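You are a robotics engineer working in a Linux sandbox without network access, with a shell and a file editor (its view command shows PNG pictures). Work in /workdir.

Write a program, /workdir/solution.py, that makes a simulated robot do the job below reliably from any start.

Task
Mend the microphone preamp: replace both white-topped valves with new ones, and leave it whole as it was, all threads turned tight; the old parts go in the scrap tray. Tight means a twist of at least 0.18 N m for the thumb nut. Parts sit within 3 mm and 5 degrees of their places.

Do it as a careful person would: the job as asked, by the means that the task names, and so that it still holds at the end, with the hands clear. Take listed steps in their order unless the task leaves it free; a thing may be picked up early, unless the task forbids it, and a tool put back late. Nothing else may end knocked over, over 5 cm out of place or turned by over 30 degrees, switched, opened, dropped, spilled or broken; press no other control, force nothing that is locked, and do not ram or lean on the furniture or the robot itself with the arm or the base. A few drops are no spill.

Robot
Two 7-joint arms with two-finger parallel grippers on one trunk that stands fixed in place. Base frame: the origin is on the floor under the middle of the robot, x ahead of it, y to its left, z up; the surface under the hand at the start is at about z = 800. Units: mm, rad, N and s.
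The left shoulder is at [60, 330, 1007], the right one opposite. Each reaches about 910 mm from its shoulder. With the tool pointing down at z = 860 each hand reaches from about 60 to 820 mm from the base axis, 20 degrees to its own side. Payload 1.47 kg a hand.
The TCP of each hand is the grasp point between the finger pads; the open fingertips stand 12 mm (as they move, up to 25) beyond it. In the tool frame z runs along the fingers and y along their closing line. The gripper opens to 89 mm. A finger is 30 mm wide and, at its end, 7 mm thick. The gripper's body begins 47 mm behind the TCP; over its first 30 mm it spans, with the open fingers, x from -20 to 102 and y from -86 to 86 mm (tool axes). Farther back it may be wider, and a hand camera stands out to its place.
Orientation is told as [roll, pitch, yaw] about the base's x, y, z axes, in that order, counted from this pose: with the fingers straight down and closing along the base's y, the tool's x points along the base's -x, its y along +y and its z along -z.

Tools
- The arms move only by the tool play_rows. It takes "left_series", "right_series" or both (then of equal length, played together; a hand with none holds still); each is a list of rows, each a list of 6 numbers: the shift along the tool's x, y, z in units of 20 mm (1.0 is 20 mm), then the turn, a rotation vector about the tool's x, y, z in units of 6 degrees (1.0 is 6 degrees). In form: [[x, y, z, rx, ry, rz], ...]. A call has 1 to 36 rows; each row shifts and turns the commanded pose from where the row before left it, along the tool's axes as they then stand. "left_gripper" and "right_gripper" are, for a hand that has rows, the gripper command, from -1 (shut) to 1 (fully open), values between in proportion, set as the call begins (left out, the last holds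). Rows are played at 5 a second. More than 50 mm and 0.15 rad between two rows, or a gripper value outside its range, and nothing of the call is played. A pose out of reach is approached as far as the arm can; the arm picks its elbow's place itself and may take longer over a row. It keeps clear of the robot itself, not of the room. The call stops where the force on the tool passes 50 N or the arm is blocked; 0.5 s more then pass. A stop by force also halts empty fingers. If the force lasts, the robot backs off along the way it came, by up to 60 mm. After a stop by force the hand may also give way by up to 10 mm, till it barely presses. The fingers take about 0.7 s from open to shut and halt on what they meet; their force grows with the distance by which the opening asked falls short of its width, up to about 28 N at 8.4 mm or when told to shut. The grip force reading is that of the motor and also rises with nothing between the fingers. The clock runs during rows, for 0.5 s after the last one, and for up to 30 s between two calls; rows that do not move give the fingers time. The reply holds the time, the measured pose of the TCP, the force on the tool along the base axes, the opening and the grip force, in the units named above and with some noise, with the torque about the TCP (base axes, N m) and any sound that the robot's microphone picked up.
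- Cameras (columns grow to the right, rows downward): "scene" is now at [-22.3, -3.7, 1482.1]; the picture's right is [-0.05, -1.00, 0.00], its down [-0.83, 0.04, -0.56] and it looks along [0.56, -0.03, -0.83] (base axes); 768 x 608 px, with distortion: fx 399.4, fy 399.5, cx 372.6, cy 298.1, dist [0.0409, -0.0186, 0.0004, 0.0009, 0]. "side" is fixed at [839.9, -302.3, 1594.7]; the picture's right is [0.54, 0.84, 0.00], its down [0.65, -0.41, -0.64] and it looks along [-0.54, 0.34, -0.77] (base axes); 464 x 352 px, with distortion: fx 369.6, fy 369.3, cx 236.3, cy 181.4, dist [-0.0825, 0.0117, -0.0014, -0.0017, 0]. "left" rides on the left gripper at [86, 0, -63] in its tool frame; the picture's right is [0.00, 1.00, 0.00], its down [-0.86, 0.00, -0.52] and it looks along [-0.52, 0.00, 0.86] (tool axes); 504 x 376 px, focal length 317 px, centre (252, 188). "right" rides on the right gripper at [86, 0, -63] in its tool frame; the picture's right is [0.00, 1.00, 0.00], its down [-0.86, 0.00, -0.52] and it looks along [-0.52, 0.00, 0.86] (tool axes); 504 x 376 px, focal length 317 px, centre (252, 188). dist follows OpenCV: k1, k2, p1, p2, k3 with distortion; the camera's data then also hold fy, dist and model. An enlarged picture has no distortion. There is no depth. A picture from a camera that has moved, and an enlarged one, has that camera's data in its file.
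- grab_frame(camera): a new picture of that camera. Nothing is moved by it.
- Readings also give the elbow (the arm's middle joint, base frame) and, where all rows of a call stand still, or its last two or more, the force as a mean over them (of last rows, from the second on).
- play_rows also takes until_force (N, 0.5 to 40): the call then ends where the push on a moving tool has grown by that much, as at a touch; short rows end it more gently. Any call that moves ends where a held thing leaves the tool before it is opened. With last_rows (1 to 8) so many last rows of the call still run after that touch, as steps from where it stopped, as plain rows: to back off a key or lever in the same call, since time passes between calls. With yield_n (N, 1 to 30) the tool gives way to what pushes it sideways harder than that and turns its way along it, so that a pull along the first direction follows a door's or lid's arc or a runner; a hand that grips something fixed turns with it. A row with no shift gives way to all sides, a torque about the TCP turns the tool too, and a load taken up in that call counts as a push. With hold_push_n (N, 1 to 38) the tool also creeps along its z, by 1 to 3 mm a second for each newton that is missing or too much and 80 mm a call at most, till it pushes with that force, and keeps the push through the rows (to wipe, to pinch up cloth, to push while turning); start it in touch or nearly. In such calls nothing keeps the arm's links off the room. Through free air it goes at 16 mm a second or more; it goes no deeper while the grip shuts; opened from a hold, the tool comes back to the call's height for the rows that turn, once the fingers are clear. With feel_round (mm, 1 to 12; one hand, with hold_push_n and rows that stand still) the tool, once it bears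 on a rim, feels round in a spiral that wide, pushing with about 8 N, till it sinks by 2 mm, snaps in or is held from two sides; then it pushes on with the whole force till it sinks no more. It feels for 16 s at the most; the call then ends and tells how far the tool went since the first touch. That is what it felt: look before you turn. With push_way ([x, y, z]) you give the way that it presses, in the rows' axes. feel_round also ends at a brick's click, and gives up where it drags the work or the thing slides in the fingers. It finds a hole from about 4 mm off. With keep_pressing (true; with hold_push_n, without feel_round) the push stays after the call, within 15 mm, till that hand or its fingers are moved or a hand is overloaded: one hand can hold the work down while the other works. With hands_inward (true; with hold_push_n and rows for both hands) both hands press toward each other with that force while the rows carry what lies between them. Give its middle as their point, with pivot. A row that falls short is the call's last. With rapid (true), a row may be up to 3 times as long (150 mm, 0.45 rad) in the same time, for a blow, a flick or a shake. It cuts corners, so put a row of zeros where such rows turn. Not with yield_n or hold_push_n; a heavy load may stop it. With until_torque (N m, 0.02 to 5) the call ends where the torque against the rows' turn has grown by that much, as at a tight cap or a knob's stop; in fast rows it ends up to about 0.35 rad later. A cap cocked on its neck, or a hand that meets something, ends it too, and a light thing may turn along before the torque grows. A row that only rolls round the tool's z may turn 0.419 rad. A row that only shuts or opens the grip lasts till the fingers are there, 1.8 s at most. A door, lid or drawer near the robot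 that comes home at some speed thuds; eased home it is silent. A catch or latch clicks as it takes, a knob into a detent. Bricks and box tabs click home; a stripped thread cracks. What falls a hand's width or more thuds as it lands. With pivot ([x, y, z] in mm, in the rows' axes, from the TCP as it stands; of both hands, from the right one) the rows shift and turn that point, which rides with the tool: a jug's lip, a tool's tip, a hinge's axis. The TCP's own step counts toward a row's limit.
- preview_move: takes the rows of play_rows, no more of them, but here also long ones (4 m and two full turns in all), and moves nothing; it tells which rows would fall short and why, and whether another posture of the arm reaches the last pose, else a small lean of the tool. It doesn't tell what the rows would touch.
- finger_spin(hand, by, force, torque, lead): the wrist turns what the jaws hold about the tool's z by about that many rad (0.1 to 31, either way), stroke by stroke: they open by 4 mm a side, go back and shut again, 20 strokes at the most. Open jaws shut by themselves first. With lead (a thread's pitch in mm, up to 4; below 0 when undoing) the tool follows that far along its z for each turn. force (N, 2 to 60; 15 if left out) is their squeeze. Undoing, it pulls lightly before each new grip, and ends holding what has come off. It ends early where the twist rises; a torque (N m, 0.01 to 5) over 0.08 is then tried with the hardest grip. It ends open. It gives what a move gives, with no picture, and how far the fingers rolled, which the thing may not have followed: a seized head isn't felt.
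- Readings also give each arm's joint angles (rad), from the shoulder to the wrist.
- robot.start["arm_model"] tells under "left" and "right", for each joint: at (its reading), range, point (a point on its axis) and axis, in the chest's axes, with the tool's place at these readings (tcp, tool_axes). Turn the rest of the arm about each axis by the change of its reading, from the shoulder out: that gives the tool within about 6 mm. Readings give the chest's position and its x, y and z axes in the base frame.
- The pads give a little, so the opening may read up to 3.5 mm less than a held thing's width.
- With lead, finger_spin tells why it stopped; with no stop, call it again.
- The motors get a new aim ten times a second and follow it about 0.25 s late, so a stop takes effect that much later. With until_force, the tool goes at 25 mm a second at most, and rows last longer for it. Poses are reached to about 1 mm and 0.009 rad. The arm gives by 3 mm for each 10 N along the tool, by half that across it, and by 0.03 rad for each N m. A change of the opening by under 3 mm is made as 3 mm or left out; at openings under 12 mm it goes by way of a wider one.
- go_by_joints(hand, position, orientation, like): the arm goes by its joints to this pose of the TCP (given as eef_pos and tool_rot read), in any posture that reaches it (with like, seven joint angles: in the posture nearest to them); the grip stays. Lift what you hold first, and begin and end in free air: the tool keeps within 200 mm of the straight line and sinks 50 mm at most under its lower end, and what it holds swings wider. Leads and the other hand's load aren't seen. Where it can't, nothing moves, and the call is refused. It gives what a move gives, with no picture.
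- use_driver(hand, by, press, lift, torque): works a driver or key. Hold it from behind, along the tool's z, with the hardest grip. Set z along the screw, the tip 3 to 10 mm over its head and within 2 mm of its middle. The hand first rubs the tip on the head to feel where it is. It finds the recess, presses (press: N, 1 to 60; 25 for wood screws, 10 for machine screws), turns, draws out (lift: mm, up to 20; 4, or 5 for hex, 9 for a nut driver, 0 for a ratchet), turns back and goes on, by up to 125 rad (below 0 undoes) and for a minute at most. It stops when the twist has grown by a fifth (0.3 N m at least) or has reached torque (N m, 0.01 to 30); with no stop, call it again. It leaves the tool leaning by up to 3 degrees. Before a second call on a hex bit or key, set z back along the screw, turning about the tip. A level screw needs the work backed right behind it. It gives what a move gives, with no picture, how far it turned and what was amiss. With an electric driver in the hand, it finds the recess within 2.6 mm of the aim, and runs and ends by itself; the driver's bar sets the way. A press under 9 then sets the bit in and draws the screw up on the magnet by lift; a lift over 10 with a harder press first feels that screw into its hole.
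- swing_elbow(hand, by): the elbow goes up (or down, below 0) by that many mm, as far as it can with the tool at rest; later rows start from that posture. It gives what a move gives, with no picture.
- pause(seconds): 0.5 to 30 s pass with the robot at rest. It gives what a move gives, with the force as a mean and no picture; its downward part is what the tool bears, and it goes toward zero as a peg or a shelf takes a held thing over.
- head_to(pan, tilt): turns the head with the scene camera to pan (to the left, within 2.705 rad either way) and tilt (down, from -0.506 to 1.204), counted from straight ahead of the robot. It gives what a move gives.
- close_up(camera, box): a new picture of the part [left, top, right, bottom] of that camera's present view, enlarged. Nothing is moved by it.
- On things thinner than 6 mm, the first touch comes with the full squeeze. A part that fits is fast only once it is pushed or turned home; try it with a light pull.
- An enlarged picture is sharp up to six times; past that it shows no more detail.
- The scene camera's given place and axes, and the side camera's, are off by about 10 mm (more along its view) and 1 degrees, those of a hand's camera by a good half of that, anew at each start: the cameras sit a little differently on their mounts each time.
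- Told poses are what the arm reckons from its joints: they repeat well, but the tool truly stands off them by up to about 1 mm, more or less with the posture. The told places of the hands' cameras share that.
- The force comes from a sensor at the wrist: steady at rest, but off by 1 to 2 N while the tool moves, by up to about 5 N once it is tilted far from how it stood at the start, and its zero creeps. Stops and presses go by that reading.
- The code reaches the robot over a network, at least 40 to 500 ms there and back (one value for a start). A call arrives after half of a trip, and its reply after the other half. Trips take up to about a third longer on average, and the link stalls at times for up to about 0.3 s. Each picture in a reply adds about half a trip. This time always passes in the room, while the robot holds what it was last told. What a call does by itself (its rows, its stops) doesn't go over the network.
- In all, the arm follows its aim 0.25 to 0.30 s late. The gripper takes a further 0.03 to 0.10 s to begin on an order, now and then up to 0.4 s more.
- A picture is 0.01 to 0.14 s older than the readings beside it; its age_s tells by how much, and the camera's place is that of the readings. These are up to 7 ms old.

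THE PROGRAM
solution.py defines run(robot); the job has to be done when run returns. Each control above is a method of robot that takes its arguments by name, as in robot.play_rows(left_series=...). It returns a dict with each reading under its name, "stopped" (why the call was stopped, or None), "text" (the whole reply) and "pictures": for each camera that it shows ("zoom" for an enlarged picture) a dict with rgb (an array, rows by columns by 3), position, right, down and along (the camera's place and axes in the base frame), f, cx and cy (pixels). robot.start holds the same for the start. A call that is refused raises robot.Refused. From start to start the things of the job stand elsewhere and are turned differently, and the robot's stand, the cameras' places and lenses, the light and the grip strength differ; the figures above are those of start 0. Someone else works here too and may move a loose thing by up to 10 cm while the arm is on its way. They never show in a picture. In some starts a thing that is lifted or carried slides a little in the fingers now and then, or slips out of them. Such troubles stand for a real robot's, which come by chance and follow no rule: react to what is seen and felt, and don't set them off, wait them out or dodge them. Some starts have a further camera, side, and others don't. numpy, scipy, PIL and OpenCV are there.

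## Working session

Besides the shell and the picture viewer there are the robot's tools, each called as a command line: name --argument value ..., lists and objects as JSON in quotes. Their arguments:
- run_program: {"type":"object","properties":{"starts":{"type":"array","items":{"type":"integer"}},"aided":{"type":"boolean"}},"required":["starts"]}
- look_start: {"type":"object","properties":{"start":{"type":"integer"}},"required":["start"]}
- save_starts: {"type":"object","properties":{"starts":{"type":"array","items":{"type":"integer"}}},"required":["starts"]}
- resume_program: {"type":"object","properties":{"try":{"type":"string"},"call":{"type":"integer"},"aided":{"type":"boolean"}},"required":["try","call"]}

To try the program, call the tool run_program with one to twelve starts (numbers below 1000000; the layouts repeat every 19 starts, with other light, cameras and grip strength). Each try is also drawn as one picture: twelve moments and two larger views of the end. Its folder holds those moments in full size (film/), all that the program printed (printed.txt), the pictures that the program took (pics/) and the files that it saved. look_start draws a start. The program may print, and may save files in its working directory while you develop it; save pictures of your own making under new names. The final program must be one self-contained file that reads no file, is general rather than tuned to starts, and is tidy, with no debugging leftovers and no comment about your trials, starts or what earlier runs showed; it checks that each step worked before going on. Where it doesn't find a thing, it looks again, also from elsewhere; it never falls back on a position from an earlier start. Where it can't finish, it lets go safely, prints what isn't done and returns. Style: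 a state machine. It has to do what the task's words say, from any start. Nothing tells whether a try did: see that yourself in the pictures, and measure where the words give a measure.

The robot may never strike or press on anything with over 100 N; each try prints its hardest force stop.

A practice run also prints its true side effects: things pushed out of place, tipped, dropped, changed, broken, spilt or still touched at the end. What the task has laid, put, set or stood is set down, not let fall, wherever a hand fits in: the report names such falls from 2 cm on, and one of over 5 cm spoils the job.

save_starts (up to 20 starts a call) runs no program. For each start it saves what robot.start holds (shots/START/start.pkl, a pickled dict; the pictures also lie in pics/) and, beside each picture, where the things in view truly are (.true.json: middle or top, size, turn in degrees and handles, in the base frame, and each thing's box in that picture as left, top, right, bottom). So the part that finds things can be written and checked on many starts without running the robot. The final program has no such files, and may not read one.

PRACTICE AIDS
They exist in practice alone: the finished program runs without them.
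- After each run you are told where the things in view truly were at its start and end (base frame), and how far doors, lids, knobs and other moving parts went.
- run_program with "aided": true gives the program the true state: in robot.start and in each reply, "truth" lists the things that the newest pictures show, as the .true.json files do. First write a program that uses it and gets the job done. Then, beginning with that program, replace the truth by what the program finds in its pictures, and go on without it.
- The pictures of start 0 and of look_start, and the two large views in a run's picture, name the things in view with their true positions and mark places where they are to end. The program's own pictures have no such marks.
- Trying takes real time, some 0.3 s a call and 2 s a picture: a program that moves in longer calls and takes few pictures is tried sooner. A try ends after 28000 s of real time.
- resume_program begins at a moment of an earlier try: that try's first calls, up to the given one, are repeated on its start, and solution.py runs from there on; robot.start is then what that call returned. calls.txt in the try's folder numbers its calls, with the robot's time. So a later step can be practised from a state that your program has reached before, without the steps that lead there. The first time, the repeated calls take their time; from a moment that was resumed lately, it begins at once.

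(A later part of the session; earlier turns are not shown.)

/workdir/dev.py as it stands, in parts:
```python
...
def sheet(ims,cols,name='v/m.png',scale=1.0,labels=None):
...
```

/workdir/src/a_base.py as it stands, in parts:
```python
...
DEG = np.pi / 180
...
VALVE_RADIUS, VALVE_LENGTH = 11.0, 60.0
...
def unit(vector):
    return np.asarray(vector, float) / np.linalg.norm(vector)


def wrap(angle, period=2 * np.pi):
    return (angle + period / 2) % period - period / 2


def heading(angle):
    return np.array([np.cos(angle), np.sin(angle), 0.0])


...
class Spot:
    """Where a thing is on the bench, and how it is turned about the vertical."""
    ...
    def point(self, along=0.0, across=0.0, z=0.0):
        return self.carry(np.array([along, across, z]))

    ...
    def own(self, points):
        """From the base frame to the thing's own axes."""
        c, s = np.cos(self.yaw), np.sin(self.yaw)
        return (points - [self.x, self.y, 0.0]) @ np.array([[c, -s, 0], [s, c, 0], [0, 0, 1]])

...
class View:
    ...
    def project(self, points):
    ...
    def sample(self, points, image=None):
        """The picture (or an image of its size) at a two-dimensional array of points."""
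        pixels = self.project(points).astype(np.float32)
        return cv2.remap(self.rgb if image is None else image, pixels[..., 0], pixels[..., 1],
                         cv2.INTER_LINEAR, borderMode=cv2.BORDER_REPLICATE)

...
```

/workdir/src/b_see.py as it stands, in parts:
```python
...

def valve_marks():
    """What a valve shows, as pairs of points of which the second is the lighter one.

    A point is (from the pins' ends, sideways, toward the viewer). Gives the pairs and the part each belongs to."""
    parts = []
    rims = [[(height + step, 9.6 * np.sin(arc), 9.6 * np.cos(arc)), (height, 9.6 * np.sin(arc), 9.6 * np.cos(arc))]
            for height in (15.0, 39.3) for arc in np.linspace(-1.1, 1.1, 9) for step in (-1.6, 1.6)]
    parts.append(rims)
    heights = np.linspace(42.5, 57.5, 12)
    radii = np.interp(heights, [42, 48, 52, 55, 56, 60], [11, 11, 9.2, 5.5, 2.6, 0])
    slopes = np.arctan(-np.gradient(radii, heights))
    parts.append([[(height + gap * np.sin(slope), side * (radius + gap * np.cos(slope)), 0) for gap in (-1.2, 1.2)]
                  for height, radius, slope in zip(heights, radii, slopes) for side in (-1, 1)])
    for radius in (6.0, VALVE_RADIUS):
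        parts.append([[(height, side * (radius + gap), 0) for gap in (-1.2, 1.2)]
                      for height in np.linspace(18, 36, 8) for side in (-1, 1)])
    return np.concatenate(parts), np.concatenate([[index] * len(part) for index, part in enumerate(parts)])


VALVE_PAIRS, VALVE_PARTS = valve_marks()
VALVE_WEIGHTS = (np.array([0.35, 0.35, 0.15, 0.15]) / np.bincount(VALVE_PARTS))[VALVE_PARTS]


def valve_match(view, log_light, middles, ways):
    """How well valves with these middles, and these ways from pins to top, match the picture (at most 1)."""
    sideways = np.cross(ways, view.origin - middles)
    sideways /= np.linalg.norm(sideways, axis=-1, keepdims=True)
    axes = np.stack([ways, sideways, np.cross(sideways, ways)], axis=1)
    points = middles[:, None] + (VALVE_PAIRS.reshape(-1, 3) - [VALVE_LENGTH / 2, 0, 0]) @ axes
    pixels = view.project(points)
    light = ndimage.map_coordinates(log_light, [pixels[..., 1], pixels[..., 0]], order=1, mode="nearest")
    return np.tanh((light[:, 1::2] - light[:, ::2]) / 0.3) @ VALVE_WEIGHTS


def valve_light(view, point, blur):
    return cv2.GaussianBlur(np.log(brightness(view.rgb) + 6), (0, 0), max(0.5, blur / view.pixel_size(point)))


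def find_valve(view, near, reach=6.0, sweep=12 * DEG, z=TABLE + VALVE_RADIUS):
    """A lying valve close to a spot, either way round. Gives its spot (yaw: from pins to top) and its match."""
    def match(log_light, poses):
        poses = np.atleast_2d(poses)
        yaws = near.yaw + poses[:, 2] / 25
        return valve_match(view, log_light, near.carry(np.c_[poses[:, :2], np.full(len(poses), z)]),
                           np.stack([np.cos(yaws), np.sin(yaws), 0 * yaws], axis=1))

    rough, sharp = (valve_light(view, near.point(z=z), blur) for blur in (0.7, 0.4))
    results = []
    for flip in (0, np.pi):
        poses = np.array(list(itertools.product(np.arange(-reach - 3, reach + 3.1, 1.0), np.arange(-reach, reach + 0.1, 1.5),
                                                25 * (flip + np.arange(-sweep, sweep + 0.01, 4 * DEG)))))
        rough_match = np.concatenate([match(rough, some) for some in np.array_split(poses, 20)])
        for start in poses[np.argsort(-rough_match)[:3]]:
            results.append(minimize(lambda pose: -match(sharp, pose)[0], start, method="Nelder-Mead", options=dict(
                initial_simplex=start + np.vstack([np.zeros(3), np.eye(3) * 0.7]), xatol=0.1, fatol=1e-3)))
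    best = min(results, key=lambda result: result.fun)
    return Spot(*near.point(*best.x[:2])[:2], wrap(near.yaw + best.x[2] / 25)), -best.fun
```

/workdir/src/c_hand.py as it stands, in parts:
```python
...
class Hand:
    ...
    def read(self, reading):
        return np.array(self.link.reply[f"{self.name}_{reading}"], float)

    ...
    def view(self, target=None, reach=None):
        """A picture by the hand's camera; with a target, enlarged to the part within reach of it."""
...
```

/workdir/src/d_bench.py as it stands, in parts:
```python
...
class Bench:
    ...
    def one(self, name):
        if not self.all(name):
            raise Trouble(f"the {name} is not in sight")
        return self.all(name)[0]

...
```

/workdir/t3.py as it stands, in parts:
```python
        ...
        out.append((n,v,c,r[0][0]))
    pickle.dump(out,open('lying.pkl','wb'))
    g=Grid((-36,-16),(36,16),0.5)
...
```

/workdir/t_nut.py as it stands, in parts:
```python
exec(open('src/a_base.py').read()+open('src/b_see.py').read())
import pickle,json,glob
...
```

View /workdir/v/m.png

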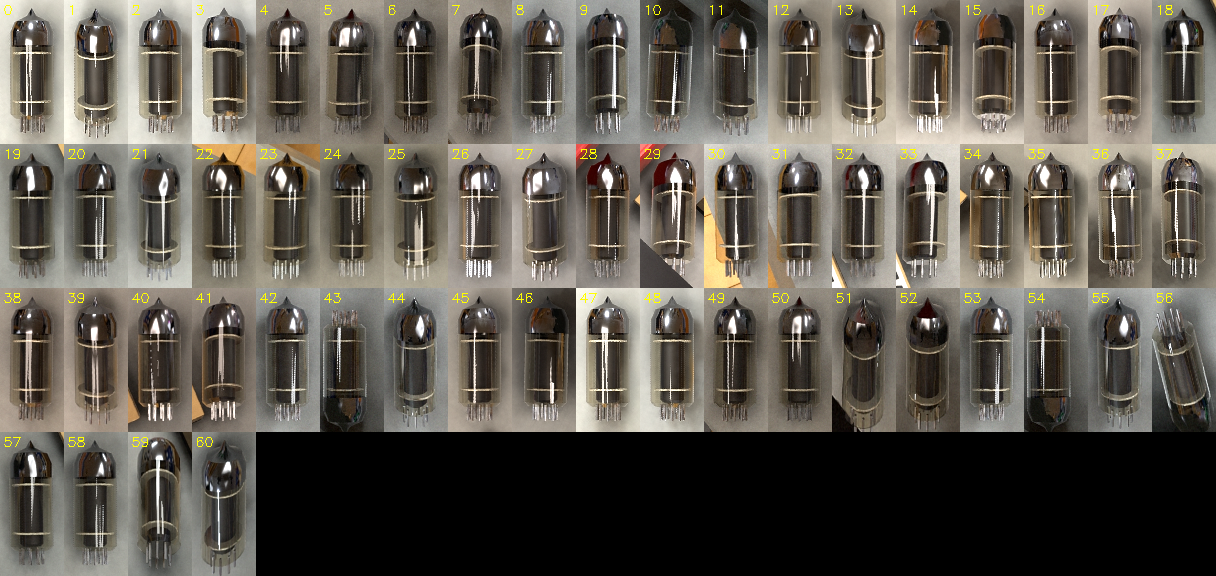

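```bash
cd /workdir && python - <<'E'
b=open('src/b_see.py').read()
i=b.index('def valve_marks'); j=b.index('def valve_light')
b=b[:i]+'''def valve_marks():
    """What a valve shows, as pairs of points of which the second is the lighter one.

    A point is (from the pins' ends, sideways, toward the viewer). Gives the pairs, and for each the weight of its
    contrast, the weight of a contrast either way, and whether it tells that the top is dark."""
    heights = np.linspace(42.5, 57.5, 12)
    radii = np.interp(heights, [42, 48, 52, 55, 56, 60], [11, 11, 9.2, 5.5, 2.6, 0])
    slopes = np.arctan(-np.gradient(radii, heights))
    dome = [[(height + gap * np.sin(slope), side * (radius + gap * np.cos(slope)), 0) for gap in (-1.2, 1.2)]
            for height, radius, slope in zip(heights, radii, slopes) for side in (-1, 1)]
    collar = [[(height, side * across, 5.5) for height in (44.5, 36)] for side in (-1, 1) for across in (8, 9, 10)]
    micas = [[(height + step, 9.6 * np.sin(arc), 9.6 * np.cos(arc)) for step in (off, 0)]
             for height in (15.0, 39.3) for arc in np.linspace(-1.1, 1.1, 9) for off in (-1.6, 1.6)]
    anode, glass = ([[(height, side * (radius + gap), 0) for gap in (-1.2, 1.2)]
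                     for height in np.linspace(18, 36, 8) for side in (-1, 1)] for radius in (6.0, VALVE_RADIUS))
    pins = [[(height, across + gap, 1) for gap in (-0.5, 0.5)] for height in (2.5, 4.5) for across in np.arange(-5, 5.1, 0.5)]
    bare = [[(height, side * (across + gap), 0) for gap in (-0.5, 0.5)]
            for height in (58.5, 60) for side in (-1, 1) for across in np.arange(3, 6.1, 0.5)]
    parts = [(dome, 0.25, 0, 1), (collar, 0.08, 0, 1), (micas, 0.35, 0, 0), (anode, 0.15, 0, 0), (glass, 0.1, 0, 0),
             (pins, 0, 0.25, 0), (bare, 0, -0.25, 0)]
    return (np.concatenate([part[0] for part in parts]),
            *np.array([(signed / len(pairs), either / len(pairs), top) for pairs, signed, either, top in parts
                       for _ in pairs]).T)


VALVE_PAIRS, VALVE_SIGNED, VALVE_EITHER, VALVE_TOP = valve_marks()


def valve_match(view, log_light, middles, ways, white=False):
    """How well valves with these middles, and these ways from pins to top, match the picture (1 is very well)."""
    sideways = np.cross(ways, view.origin - middles)
    sideways /= np.linalg.norm(sideways, axis=-1, keepdims=True)
    axes = np.stack([ways, sideways, np.cross(sideways, ways)], axis=1)
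    points = middles[:, None] + (VALVE_PAIRS.reshape(-1, 3) - [VALVE_LENGTH / 2, 0, 0]) @ axes
    pixels = view.project(points)
    light = ndimage.map_coordinates(log_light, [pixels[..., 1], pixels[..., 0]], order=1, mode="nearest")
    contrast = np.tanh((light[:, 1::2] - light[:, ::2]) / 0.3)
    return contrast @ (VALVE_SIGNED * (1 - 2 * white * VALVE_TOP)) + abs(contrast) @ VALVE_EITHER


'''+b[j:]
open('src/b_see.py','w').write(b)
E
cat > t2.py <<'E'
from dev import *
out=pickle.load(open('lying.pkl','rb')); R=[]
src=open('src/b_see.py').read(); i=src.index('def find_valve')
exec(src[i:].replace('def find_valve','def fv').replace('for flip in (0, np.pi)','for flip in (0,)'))
for k,(n,v,c,f) in enumerate(out):
    y=f.yaw+(np.pi if k in(43,54,56) else 0)
    if k==56: y=-146*DEG
    a,qa=fv(v,Spot(c[0]+3,c[1]-2,y+0.1),8,20*DEG); b,qb=fv(v,Spot(c[0]+3,c[1]-2,y+np.pi+0.1),8,20*DEG)
    R.append((round(qa-qb,2),k,round(qa,2),round(np.linalg.norm(a.xy-c[:2]),1),round(wrap(a.yaw-y)/DEG)))
R=np.array(R); print(R[np.argsort(R[:,0])][:7].tolist()); print(R[np.argsort(R[:,2])][:5].tolist()); print(R[np.argsort(-R[:,3])][:5].tolist())
E
python t2.py
```

```text
[[-0.05, 7.0, 0.71, 1.5, 0.0], [-0.04, 17.0, 0.62, 1.9, -1.0], [-0.04, 59.0, 0.59, 1.2, 0.0], [-0.04, 56.0, 0.4, 7.8, 20.0], [0.0, 5.0, 0.72, 2.2, 0.0], [0.03, 54.0, 0.57, 1.0, 1.0], [0.03, 29.0, 0.6, 0.7, -1.0]]
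[[-0.04, 56.0, 0.4, 7.8, 20.0], [0.06, 60.0, 0.53, 0.5, 0.0], [0.04, 43.0, 0.56, 1.1, 0.0], [0.14, 37.0, 0.56, 1.7, 1.0], [0.04, 11.0, 0.57, 1.4, 0.0]]
[[-0.04, 56.0, 0.4, 7.8, 20.0], [0.11, 23.0, 0.79, 2.8, 1.0], [0.04, 35.0, 0.63, 2.4, 1.0], [0.0, 5.0, 0.72, 2.2, 0.0], [0.07, 6.0, 0.85, 2.0, 0.0]]
```

```bash
cd /workdir && cat >> t2.py <<'E'
def parts(v,s):
    global VALVE_SIGNED,VALVE_EITHER
    S,E=VALVE_SIGNED,VALVE_EITHER; o=[]; L=valve_light(v,s.point(z=811),0.4)
    for a,b in zip([0,24,30,66,82,98,140],[24,30,66,82,98,140,999]):
        m=np.zeros(len(S)); m[a:b]=1; VALVE_SIGNED,VALVE_EITHER=S*m,E*m
        o.append(valve_match(v,L,s.point(z=811)[None],heading(s.yaw)[None])[0]/abs(VALVE_SIGNED+VALVE_EITHER).sum())
    VALVE_SIGNED,VALVE_EITHER=S,E; return np.array(o)
A=[];B=[]
for k,(n,v,c,f) in enumerate(out):
    y=f.yaw+(np.pi if k in(43,54,56) else 0)
    if k==56: continue
    a,qa=fv(v,Spot(c[0],c[1],y),1.5,4*DEG); b,qb=fv(v,Spot(c[0],c[1],y+np.pi),6,4*DEG); A.append(parts(v,a)); B.append(parts(v,b))
    if k in(7,17,54): print(k,A[-1],B[-1],a.own(b.point()))
print(np.mean(A,0),np.mean(B,0),np.std(np.array(A)-B,0),sep='\n')
E
sed -i 's/^for k,(n,v,c,f) in enumerate(out):$/for k,(n,v,c,f) in enumerate(out[:ONLY]):/; s/^out=pickle/ONLY=2;out=pickle/; s/^A=\[\];B=\[\]/A=[];B=[];ONLY=99/' t2.py; python t2.py | tail -6
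```

```text
7 [2.84 8.87 2.03 4.73 7.1  2.84 2.84] [3.02 9.44 2.16 5.03 7.55 3.02 3.02] [-5.81 -0.13  0.  ]
17 [2.48 7.75 1.77 4.13 6.2  2.48 2.48] [2.64 8.25 1.89 4.4  6.6  2.64 2.64] [-5.89  0.03  0.  ]
54 [2.28 7.11 1.63 3.79 5.69 2.28 2.28] [2.15 6.73 1.54 3.59 5.38 2.15 2.15] [-5.35  3.67  0.  ]
[2.9  9.08 2.07 4.84 7.26 2.9  2.9 ]
[2.48 7.76 1.77 4.14 6.21 2.48 2.48]
[0.25 0.78 0.18 0.42 0.63 0.25 0.25]
```

```bash
cd /workdir && sed -i 's/    global VALVE_SIGNED,VALVE_EITHER/    import dev/; s/m\[a:b\]=1; VALVE_SIGNED,VALVE_EITHER=/m[a:b]=1; dev.VALVE_SIGNED,dev.VALVE_EITHER=/; s/abs(VALVE_SIGNED+VALVE_EITHER)/abs(S*m+E*m)/; s/^    VALVE_SIGNED,VALVE_EITHER=S,E/    dev.VALVE_SIGNED,dev.VALVE_EITHER=S,E/' t2.py; python t2.py | tail -6
```

```text
7 [ 0.75  0.2   0.78  0.84  0.57  0.47 -0.27] [ 0.46 -0.07  0.8   0.89  0.56  0.76 -0.06] [-5.81 -0.13  0.  ]
17 [ 0.41  0.47  0.76  0.76  0.53  0.29 -0.11] [ 0.34 -0.21  0.83  0.77  0.54  0.58 -0.05] [-5.89  0.03  0.  ]
54 [ 0.44  0.61  0.8   0.86 -0.33  0.3  -0.17] [ 0.32 -0.39  0.65  0.79  0.51  0.4  -0.04] [-5.35  3.67  0.  ]
[ 0.69  0.46  0.8   0.79  0.4   0.42 -0.11]
[ 0.33 -0.19  0.77  0.76  0.5   0.52 -0.05]
[0.16 0.34 0.09 0.1  0.22 0.19 0.07]
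```

```bash
cd /workdir && cat > t4.py <<'E'
from dev import *
out=pickle.load(open('lying.pkl','rb')); D=[];G=[]
h,a=np.meshgrid(np.arange(-8,62.4,0.5)-0.1,np.arange(-15,15.1,0.5),indexing='ij')
for k,(n,v,c,f) in enumerate(out):
    if k in(43,54,56): continue
    w=heading(f.yaw); m=f.point(z=811); s=unit(np.cross(w,v.origin-m))
    L=v.sample(m+(h[...,None]-30)*w+a[...,None]*s,valve_light(v,m,0.3)); L=L-np.median(L[:,[0,-1]])
    D.append((L+L[:,::-1])/2); g=abs(np.gradient(L,axis=1)); g=cv2.blur(np.tanh(g/0.1),(3,3)); G.append((g+g[:,::-1])/2)
ims=[]
for X in (np.array(D),np.array(G)):
    A=X-X[:,::-1]; t=A.mean(0)/(A.std(0)+0.03); ims+=[(X.mean(0)-X.mean(0).min())/np.ptp(X.mean(0)),np.dstack([t>0,0*t,t<0])*np.clip(abs(t)/3,0,1)[...,None]*255]
    for _ in range(5):
        i=np.unravel_index(np.argmax(abs(t[:70,30:])),(70,31)); print((round(h[i[0],0],1),i[1]/2,round(t[i[0],30+i[1]],1)),end=' '); t[max(0,i[0]-4):i[0]+5,30+max(0,i[1]-4):35+i[1]]=0
    print()
sheet([cv2.resize(np.float32(i[::-1]),None,fx=3,fy=3) for i in ims],4)
E
python t4.py | sed 's/np.float64//g'
```

```text
((-3.1), (2.0), np.float32(2.5)) ((10.9), (9.5), np.float32(2.3)) ((-1.1), (5.5), np.float32(2.2)) ((7.9), (9.0), np.float32(2.0)) ((-5.6), (1.0), np.float32(1.9)) 
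((-0.1), (9.0), np.float32(-3.4)) ((-6.1), (1.0), np.float32(-3.1)) ((2.9), (10.0), np.float32(-3.0)) ((5.4), (10.5), np.float32(-2.8)) ((-3.6), (2.0), np.float32(-2.3)) 
```

View /workdir/v/m.png

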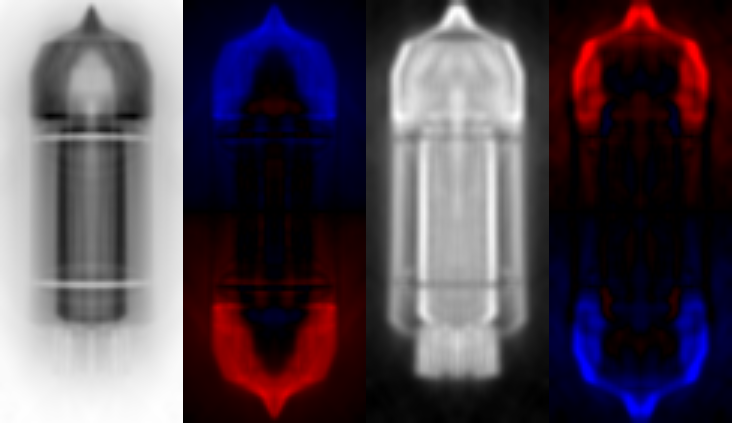

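```bash
cd /workdir && ls && wc -l src/* z_dev.py dev.py && cat build.sh && cat src/a_base.py
```

```text
benches.pkl
build.sh
dev.py
ex_elbow.py
ex_shelf.py
ex_survey.py
lg.py
lib0.py
lib1.py
lib2.py
log.txt
lying.pkl
mont.py
old
ortho.py
pics
runs
shots
solution.py
src
start0
summ.py
t.py
t2.py
t3.py
t4.py
t_nut.py
v
z_dev.py
  229 src/a_base.py
  258 src/b_see.py
  271 src/c_hand.py
  126 src/d_bench.py
  297 src/e_work.py
  354 src/f_job.py
   47 z_dev.py
   40 dev.py
 1622 total
#!/bin/sh
cd /workdir
if [ "$1" = final ]; then cat src/[a-g]_*.py > solution.py; else cat src/[a-g]_*.py z_dev.py > solution.py; fi
python -c "import solution"
"""Replace the white-topped valves of the microphone preamp.

The job is a state machine (class Job). Lengths are in mm, angles in rad, forces in N.
"""
import itertools
from dataclasses import dataclass, replace

import cv2
import numpy as np
from scipy import ndimage
from scipy.optimize import least_squares, minimize
from scipy.spatial.transform import Rotation

DEG = np.pi / 180
UP = np.array([0.0, 0.0, 1.0])

# Sizes of the things; the heights are counted from the floor.
TABLE = 800.0
CHASSIS_TOP = TABLE + 52
GUARD_SIZE = np.array([185.0, 51.0, 75.0])
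GUARD_TOP = CHASSIS_TOP + GUARD_SIZE[2]
STUD_TOP = GUARD_TOP + 11
NUT_RADIUS, NUT_HEIGHT, NUT_PITCH = 13.5, 15.0, 1.0
NUT_TOP = GUARD_TOP + NUT_HEIGHT
VALVE_RADIUS, VALVE_LENGTH = 11.0, 60.0
VALVE_FOOT = CHASSIS_TOP + 2
SOCKET_TOP = VALVE_FOOT + 7.2
SOCKETS = (-69.0, -27.0, 27.0, 69.0)
TRAY_SIZE = np.array([125.0, 80.0, 30.0])
TRAY_FLOOR = TABLE + 3
HOLDER_SIZE = np.array([100.0, 45.0, 16.0])
NUT_SIZE = np.array([2 * NUT_RADIUS, 2 * NUT_RADIUS, NUT_HEIGHT])
LYING_VALVE = np.array([VALVE_LENGTH, 2 * VALVE_RADIUS, 2 * VALVE_RADIUS])
STANDING_VALVE = LYING_VALVE[::-1]
CLUTTER_TOP = TABLE + 66
STAND_FRONT = 216.0


# ---------------------------------------------------------------- geometry

def unit(vector):
    return np.asarray(vector, float) / np.linalg.norm(vector)


def wrap(angle, period=2 * np.pi):
    return (angle + period / 2) % period - period / 2


def heading(angle):
    return np.array([np.cos(angle), np.sin(angle), 0.0])


def bearing(vector):
    return float(np.arctan2(vector[1], vector[0]))


def at(place, z):
    return np.array([place[0], place[1], z], float)


def turn(rotvec):
    return Rotation.from_rotvec(rotvec).as_matrix()


def rotvec_of(matrix):
    return Rotation.from_matrix(matrix).as_rotvec()


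def frame(z, x):
    """Axes with the given z, and their x as near as can be to the given one."""
    z = unit(z)
    x = unit(x - z * np.dot(x, z))
    return np.stack([x, np.cross(z, x), z], axis=1)


def downward(side, lean=0.0, toward=0.0):
    """Tool axes: fingers down, camera on the given side, then the fingers leaned toward a bearing."""
    return turn(-lean * heading(toward + np.pi / 2)) @ frame(-UP, heading(side))


def circle(radius, z=0.0, count=36):
    angles = np.linspace(0, 2 * np.pi, count, endpoint=False)
    return np.stack([radius * np.cos(angles), radius * np.sin(angles), np.full(count, z)], axis=1)


def corners(size):
    """Corners of a box that stands on the origin."""
    return np.array(list(itertools.product((-0.5, 0.5), (-0.5, 0.5), (0.0, 1.0)))) * size


def lattice(size, step=12.0):
    """Points throughout a box that stands on the origin."""
    shares = [np.linspace(low, low + 1, int(np.ceil(length / step)) + 1) for low, length in zip((-0.5, -0.5, 0), size)]
    return np.array(list(itertools.product(*shares))) * size


@dataclass
class Spot:
    """Where a thing is on the bench, and how it is turned about the vertical."""
    x: float
    y: float
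    yaw: float = 0.0

    @property
    def xy(self):
        return np.array([self.x, self.y])

    def point(self, along=0.0, across=0.0, z=0.0):
        return self.carry(np.array([along, across, z]))

    def carry(self, points):
        """From the thing's own axes to the base frame."""
        c, s = np.cos(self.yaw), np.sin(self.yaw)
        return points @ np.array([[c, s, 0], [-s, c, 0], [0, 0, 1]]) + [self.x, self.y, 0.0]

    def own(self, points):
        """From the base frame to the thing's own axes."""
        c, s = np.cos(self.yaw), np.sin(self.yaw)
        return (points - [self.x, self.y, 0.0]) @ np.array([[c, -s, 0], [s, c, 0], [0, 0, 1]])

    def gap(self, other):
        return float(np.linalg.norm(self.xy - other.xy))


class Grid:
    """A rectangle of the bench in square cells; the first index runs along x."""

    def __init__(self, low, high, step):
        self.low, self.step = np.array(low[:2], float), step
        self.x, self.y = np.meshgrid(np.arange(low[0], high[0], step), np.arange(low[1], high[1], step),
                                     indexing="ij")
        self.shape = self.x.shape

    @classmethod
    def around(cls, middle, reach, step):
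        return cls(np.asarray(middle[:2]) - reach, np.asarray(middle[:2]) + reach + step / 2, step)

    def points(self, z):
        return np.stack([self.x, self.y, np.full(self.shape, z)], axis=-1)

    def place(self, index):
        return self.low + np.asarray(index) * self.step

    def read(self, cells, points):
        index = np.rint((points[..., :2] - self.low) / self.step).astype(int)
        return cells[index[..., 0].clip(0, self.shape[0] - 1), index[..., 1].clip(0, self.shape[1] - 1)]

    def offsets(self, reach):
        """The level offsets of a square kernel's cells from its middle."""
        count = int(np.ceil(reach / self.step))
        return np.stack(np.mgrid[-count:count + 1, -count:count + 1, 0:1], axis=-1)[:, :, 0] * self.step

    def disc(self, radius, hole=0.0):
        """A round kernel."""
        distance = np.linalg.norm(self.offsets(radius), axis=-1)
        return ((distance <= radius) & (distance >= hole)).astype(np.uint8)

    def beyond(self, size, yaw, reach):
        """A kernel that tells how far its cells lie outside a rectangle (below 0: inside)."""
        own = Spot(0, 0, yaw).own(self.offsets(np.linalg.norm(size[:2]) / 2 + 1.5 * reach))
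        return (abs(own) - size / 2)[..., :2].max(axis=-1)


class View:
    """A picture with its camera.

    The mount corrects the camera's place and turn, in its own axes; blinds are convex bodies in its way."""

    def __init__(self, picture, mount=np.zeros(6), blinds=()):
        self.picture, self.blinds = picture, list(blinds)
        self.rgb = np.asarray(picture["rgb"], np.float32)
        axes = np.stack([picture["right"], picture["down"], picture["along"]], axis=1)
        self.origin = picture["position"] + axes @ mount[:3]
        self.axes = axes @ turn(mount[3:])
        self.focal = np.array([picture["f"], picture.get("fy", picture["f"])], float)
        self.centre = np.array([picture["cx"], picture["cy"]], float)
        self.dist = picture.get("dist")

    def project(self, points):
        local = (np.asarray(points, float) - self.origin) @ self.axes
        flat = local[..., :2] / np.maximum(local[..., 2:], 1.0)
        if self.dist is not None:
            k1, k2, p1, p2, k3 = self.dist
            x, y = flat[..., 0], flat[..., 1]
            r2 = np.minimum(x * x + y * y, 2.0)
            gain = 1 + k1 * r2 + k2 * r2 ** 2 + k3 * r2 ** 3
            flat = np.stack([x * gain + 2 * p1 * x * y + p2 * (r2 + 2 * x * x),
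                             y * gain + p1 * (r2 + 2 * y * y) + 2 * p2 * x * y], axis=-1)
        return flat * self.focal + self.centre - 0.5

    def covers(self, points, border=2):
        pixels = self.project(points)
        return ((pixels >= border) & (pixels <= np.array(self.rgb.shape[1::-1]) - 1 - border)).all(axis=-1)

    def pixel_size(self, point):
        return np.linalg.norm(point - self.origin) / self.focal[0]

    def sample(self, points, image=None):
        """The picture (or an image of its size) at a two-dimensional array of points."""
        pixels = self.project(points).astype(np.float32)
        return cv2.remap(self.rgb if image is None else image, pixels[..., 0], pixels[..., 1],
                         cv2.INTER_LINEAR, borderMode=cv2.BORDER_REPLICATE)

    def plan(self, grid, z):
        """The picture as a plan of the level at height z."""
        points = grid.points(z)
        ratio = grid.step / self.pixel_size(points[grid.shape[0] // 2, grid.shape[1] // 2])
        return self.sample(points, cv2.GaussianBlur(self.rgb, (0, 0), 0.4 * ratio) if ratio > 1.5 else None)

    def onto(self, points, z):
        """Where the lines of sight through the points meet the level at height z."""
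        rays = points - self.origin
        return self.origin + rays * ((z - self.origin[2]) / rays[..., 2:])

    def shadow(self, grid, body, z):
        """The cells at height z that a convex body hides."""
        body = body[body[:, 2] < self.origin[2] - 10]
        mask = np.zeros(grid.shape, np.uint8)
        if len(body) > 2:
            cells = np.clip((self.onto(body, z)[:, 1::-1] - grid.low[::-1]) / grid.step, -2e4, 2e4)
            cv2.fillConvexPoly(mask, cv2.convexHull(np.rint(cells).astype(np.int32)), 1)
        return mask > 0

    def shows(self, grid, z, bodies=()):
        """The cells at height z that are in the picture, and hidden neither by blinds nor by these bodies."""
        cells = self.covers(grid.points(z))
        for body in [*self.blinds, *bodies]:
            cells &= ~self.shadow(grid, body, z)
        return cells
```

```bash
cd /workdir && cat src/b_see.py
```

```text
# ---------------------------------------------------------------- seeing

def ramp(values, low, high):
    return np.clip((values - low) / (high - low), 0, 1).astype(np.float32)


def brightness(rgb):
    return rgb.mean(axis=-1) + 4


def yellowness(rgb):
    """Near 1 on brass and wood; near 0 on grey, red and orange."""
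    red, green, blue = np.moveaxis(rgb + 6, -1, 0)
    return ramp((green - blue) / green, 0.15, 0.35) * ramp(green / red, 0.52, 0.62) * ramp(red / green, 0.98, 1.08)


def brassiness(rgb):
    """Yellow, or the white and lemon of brass that glares."""
    red, green, blue = np.moveaxis(rgb, -1, 0)
    return np.maximum(yellowness(rgb), ramp(np.minimum(red, green), 195, 220))


def redness(rgb):
    red, green, blue = np.moveaxis(rgb + 6, -1, 0)
    return ramp(red / np.maximum(green, blue), 1.4, 2.0) * ramp(blue / green, 0.55, 0.7)


def woodiness(rgb):
    """The holder's wood and its white label, in a picture scaled so that the bench is 100."""
    red, green, blue = np.moveaxis(rgb + 4, -1, 0)
    wood = ramp((red - blue) / red, 0.22, 0.36) * ramp(green / red, 0.55, 0.65) * ramp(red, 70, 100)
    label = ramp(np.minimum(red, blue), 125, 145)
    return cv2.morphologyEx(np.maximum(wood, label), cv2.MORPH_CLOSE, np.ones((3, 3)))


def mean_in(image, kernel):
    return cv2.filter2D(image.astype(np.float32), -1, (kernel / kernel.sum()).astype(np.float32),
                        borderType=cv2.BORDER_REPLICATE)


def peak(image):
    return np.unravel_index(np.argmax(image), image.shape)


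def outline(view, body, spot, count=120):
    """Points on the edge of a convex body as the view shows it, and the ways out from them.

    The points are in the body's axes, the ways out are level and in the base frame."""
    flat = view.onto(spot.carry(body), body[:, 2].max())
    hull = cv2.convexHull(flat[:, :2].astype(np.float32), returnPoints=False).ravel()
    following = np.roll(hull, -1)
    sides = flat[following] - flat[hull]
    lengths = np.linalg.norm(sides, axis=1)
    ends = np.cumsum(lengths)
    run = (np.arange(count) + 0.5) * ends[-1] / count
    side = np.searchsorted(ends, run)
    share = (1 - (ends[side] - run) / lengths[side])[:, None]
    points = body[hull[side]] * (1 - share) + body[following[side]] * share
    return points, np.cross(sides[side], UP) / lengths[side, None]


def fit_outline(view, image, body, spot, widths=(4.0, 1.5), is_round=False):
    """Shift a convex body, and turn it or (a round one) swell it, till its outline lies where the image falls off.

    Gives the spot and the mean fall across the outline."""
    size = np.linalg.norm(body[:, :2], axis=1).max()
    pixel = view.pixel_size(spot.point(z=body[:, 2].max()))
    swell, fall = 0.0, 0.0
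    for width in widths:
        width = max(width, 1.2 * pixel)
        smooth = cv2.GaussianBlur(image, (0, 0), width / pixel)
        points, outward = outline(view, body, spot)

        def moved(change, start=spot):
            return Spot(start.x + change[0], start.y + change[1], start.yaw + (not is_round) * change[2] / size)

        def rise(change):
            edge = moved(change).carry(points) + outward * is_round * np.clip(change[2], -0.2 * size, 0.2 * size)
            both = view.project(np.stack([edge + outward * width, edge - outward * width]))
            outer, inner = ndimage.map_coordinates(smooth, [both[..., 1], both[..., 0]], order=1, mode="nearest")
            return float((outer - inner).mean())

        simplex = np.vstack([np.zeros(3), np.eye(3) * width]) + [0, 0, swell]
        best = minimize(rise, simplex[0], method="Nelder-Mead",
                        options=dict(initial_simplex=simplex, xatol=0.02, fatol=1e-4))
        spot, fall, swell = moved(best.x), -best.fun / 0.68, best.x[2] * is_round
    return spot, fall


def spot_nut(view, grid, foot, allowed=True):
    """The most nut-like patch on the grid: brass, as wide as the nut, with nothing yellow round it."""
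    z = foot + NUT_HEIGHT
    rgb = view.plan(grid, z)
    brass = brassiness(rgb) * view.covers(grid.points(z))
    score = mean_in(brass, grid.disc(12, 5)) - 2 * mean_in(yellowness(rgb), grid.disc(24, 19))
    light = brightness(rgb)
    if foot > TABLE:
        score *= ramp(mean_in(light, grid.disc(12, 5)) / mean_in(light, grid.disc(23, 17)), 1.0, 1.5)
    else:
        score -= mean_in(brass, grid.disc(24, 19))
    index = peak(score * allowed)
    return Spot(*grid.place(index)) if (score * allowed)[index] > 0.4 else None


def find_nut(view, near, reach, foot):
    """The nut's axis, if the nut stands at that height within reach of a place."""
    spot = spot_nut(view, Grid.around(near, reach, 1.0), foot)
    if spot is None:
        return None
    body = np.vstack([circle(NUT_RADIUS - 0.3, foot + NUT_HEIGHT), circle(NUT_RADIUS - 0.3, foot + 5)])
    spot, fall = fit_outline(view, brassiness(view.rgb), body, spot, (2.0, 0.6), is_round=True)
    return spot if fall > 0.4 else None


def edge_strength(view, log_rgb, spot, size, z):
    """How clearly the long edges of a level rectangle show."""
    along = np.linspace(-0.48, 0.48, 48) * size[0]
    strength = 0.0
    for side in (-0.5, 0.5):
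        lines = [np.stack([along, np.full(48, side * size[1] + off), np.full(48, z)], axis=1) for off in (-1.2, 1.2)]
        first, second = view.sample(spot.carry(np.array(lines)), log_rgb)
        strength += np.tanh(np.linalg.norm((first - second).reshape(6, 8, 3).mean(axis=1), axis=1) / 0.4).mean()
    return strength


def find_guard_turn(view, stud, span=np.pi / 2):
    """How the guard on the preamp is turned, within a span round the stud's yaw."""
    blur = max(0.7, 0.6 / view.pixel_size(stud.point(z=GUARD_TOP)))
    log_rgb = cv2.GaussianBlur(np.log(view.rgb + 8), (0, 0), blur)
    yaws = stud.yaw + np.arange(-span, span, 0.2 * DEG)
    strength = ndimage.gaussian_filter1d([edge_strength(view, log_rgb, Spot(stud.x, stud.y, yaw), GUARD_SIZE,
                                                        GUARD_TOP) for yaw in yaws], 2)
    return float(yaws[np.argmax(strength)])


def bare_bench(view, grid, open_cells):
    """Those of the open cells in which the view shows the bench's even grey."""
    log_rgb = cv2.GaussianBlur(np.log(view.plan(grid, TABLE) + 6), (0, 0), 1.6 / grid.step)
    light = log_rgb.mean(axis=-1)
    tint = log_rgb - light[..., None]
    slope = np.linalg.norm(np.gradient(log_rgb, grid.step, axis=(0, 1)), axis=(0, 3)) / np.sqrt(3)
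    even = open_cells & (slope < 0.018) & (np.linalg.norm(tint, axis=-1) < 0.25)
    if even.sum() < 50:
        return even
    typical = even & (light >= np.median(light[even]))
    change = light - np.median(light[typical])
    return (even & (np.linalg.norm(tint - np.median(tint[typical], axis=0), axis=-1) < 0.09)
            & (change > -0.7) & (change < 0.3))


def large_patches(mask, cells):
    labels, _ = ndimage.label(mask)
    return mask & (np.bincount(labels.ravel()) >= cells)[labels]


def find_box(looks, grid, size, allowed=True):
    """A box that stands on the bench, or None. A look is a view and an image of the box's colour in it."""
    z = TABLE + size[2]
    best = (0.9, None)
    for view, image in looks:
        signed = (2 * view.sample(grid.points(z), image) - 1) * view.shows(grid, z)
        for yaw in np.arange(0, np.pi, 6 * DEG):
            beyond = grid.beyond(size, yaw, 14)
            score = (mean_in(signed, beyond < -1) - mean_in(signed, (beyond > 2) & (beyond < 14))) * allowed
            if score.max() > best[0]:
                best = (score.max(), (view, image, Spot(*grid.place(peak(score)), yaw)))
    if best[1] is None:
        return None
    view, image, spot = best[1]
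    return fit_outline(view, image, corners(size) + UP * TABLE, spot, (5.0, 2.5, 1.0))[0]


def spot_valves(view, grid, bare, allowed):
    """Spots at which something as large as a lying valve breaks the bare bench."""
    light = np.log(brightness(view.plan(grid, TABLE + VALVE_RADIUS)))
    weight = cv2.GaussianBlur(bare.astype(np.float32), (0, 0), 12 / grid.step)
    bench = cv2.GaussianBlur(light * bare, (0, 0), 12 / grid.step) / (weight + 1e-6)
    other = ramp(cv2.dilate(abs(light - bench), np.ones((2, 2))), 0.1, 0.45) * (allowed & ~bare & (weight > 0.02))
    scores = []
    yaws = np.arange(0, np.pi, 10 * DEG)
    for yaw in yaws:
        beyond = grid.beyond(LYING_VALVE - [4, 0, 0], yaw, 11)
        rim = (beyond > 3) & (beyond < 11)
        scores.append((mean_in(other, beyond < -3) - 1.3 * mean_in(other, rim)) * ramp(mean_in(bare, rim), 0.1, 0.3))
    score, found = np.max(scores, axis=0), []
    while score.max() > 0.45:
        index = peak(score)
        found.append(Spot(*grid.place(index), yaws[np.argmax([each[index] for each in scores])]))
        along, across = np.moveaxis(abs(found[-1].own(grid.points(0))[..., :2]), -1, 0)
        score[(along < 45) & (across < 20)] = 0
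    return found


def valve_marks():
    """What a valve shows, as pairs of points of which the second is the lighter one.

    A point is (from the pins' ends, sideways, toward the viewer). Gives the pairs, and for each the weight of its
    contrast, the weight of a contrast either way, and whether it tells that the top is dark."""
    heights = np.linspace(42.5, 57.5, 12)
    radii = np.interp(heights, [42, 48, 52, 55, 56, 60], [11, 11, 9.2, 5.5, 2.6, 0])
    slopes = np.arctan(-np.gradient(radii, heights))
    dome = [[(height + gap * np.sin(slope), side * (radius + gap * np.cos(slope)), 0) for gap in (-1.2, 1.2)]
            for height, radius, slope in zip(heights, radii, slopes) for side in (-1, 1)]
    collar = [[(height, side * across, 5.5) for height in (44.5, 36)] for side in (-1, 1) for across in (8, 9, 10)]
    micas = [[(height + step, 9.6 * np.sin(arc), 9.6 * np.cos(arc)) for step in (off, 0)]
             for height in (15.0, 39.3) for arc in np.linspace(-1.1, 1.1, 9) for off in (-1.6, 1.6)]
    anode, glass = ([[(height, side * (radius + gap), 0) for gap in (-1.2, 1.2)]
                     for height in np.linspace(18, 36, 8) for side in (-1, 1)] for radius in (6.0, VALVE_RADIUS))
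    pins = [[(height, across + gap, 1) for gap in (-0.5, 0.5)] for height in (2.5, 4.5) for across in np.arange(-5, 5.1, 0.5)]
    bare = [[(height, side * (across + gap), 0) for gap in (-0.5, 0.5)]
            for height in (58.5, 60) for side in (-1, 1) for across in np.arange(3, 6.1, 0.5)]
    parts = [(dome, 0.25, 0, 1), (collar, 0.08, 0, 1), (micas, 0.35, 0, 0), (anode, 0.15, 0, 0), (glass, 0.1, 0, 0),
             (pins, 0, 0.25, 0), (bare, 0, -0.25, 0)]
    return (np.concatenate([part[0] for part in parts]),
            *np.array([(signed / len(pairs), either / len(pairs), top) for pairs, signed, either, top in parts
                       for _ in pairs]).T)


VALVE_PAIRS, VALVE_SIGNED, VALVE_EITHER, VALVE_TOP = valve_marks()


def valve_match(view, log_light, middles, ways, white=False):
    """How well valves with these middles, and these ways from pins to top, match the picture (1 is very well)."""
    sideways = np.cross(ways, view.origin - middles)
    sideways /= np.linalg.norm(sideways, axis=-1, keepdims=True)
    axes = np.stack([ways, sideways, np.cross(sideways, ways)], axis=1)
    points = middles[:, None] + (VALVE_PAIRS.reshape(-1, 3) - [VALVE_LENGTH / 2, 0, 0]) @ axes
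    pixels = view.project(points)
    light = ndimage.map_coordinates(log_light, [pixels[..., 1], pixels[..., 0]], order=1, mode="nearest")
    contrast = np.tanh((light[:, 1::2] - light[:, ::2]) / 0.3)
    return contrast @ (VALVE_SIGNED * (1 - 2 * white * VALVE_TOP)) + abs(contrast) @ VALVE_EITHER


def valve_light(view, point, blur):
    return cv2.GaussianBlur(np.log(brightness(view.rgb) + 6), (0, 0), max(0.5, blur / view.pixel_size(point)))


def find_valve(view, near, reach=6.0, sweep=12 * DEG, z=TABLE + VALVE_RADIUS):
    """A lying valve close to a spot, either way round. Gives its spot (yaw: from pins to top) and its match."""
    def match(log_light, poses):
        poses = np.atleast_2d(poses)
        yaws = near.yaw + poses[:, 2] / 25
        return valve_match(view, log_light, near.carry(np.c_[poses[:, :2], np.full(len(poses), z)]),
                           np.stack([np.cos(yaws), np.sin(yaws), 0 * yaws], axis=1))

    rough, sharp = (valve_light(view, near.point(z=z), blur) for blur in (0.7, 0.4))
    results = []
    for flip in (0, np.pi):
        poses = np.array(list(itertools.product(np.arange(-reach - 3, reach + 3.1, 1.0), np.arange(-reach, reach + 0.1, 1.5),
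                                                25 * (flip + np.arange(-sweep, sweep + 0.01, 4 * DEG)))))
        rough_match = np.concatenate([match(rough, some) for some in np.array_split(poses, 20)])
        for start in poses[np.argsort(-rough_match)[:3]]:
            results.append(minimize(lambda pose: -match(sharp, pose)[0], start, method="Nelder-Mead", options=dict(
                initial_simplex=start + np.vstack([np.zeros(3), np.eye(3) * 0.7]), xatol=0.1, fatol=1e-3)))
    best = min(results, key=lambda result: result.fun)
    return Spot(*near.point(*best.x[:2])[:2], wrap(near.yaw + best.x[2] / 25)), -best.fun
```

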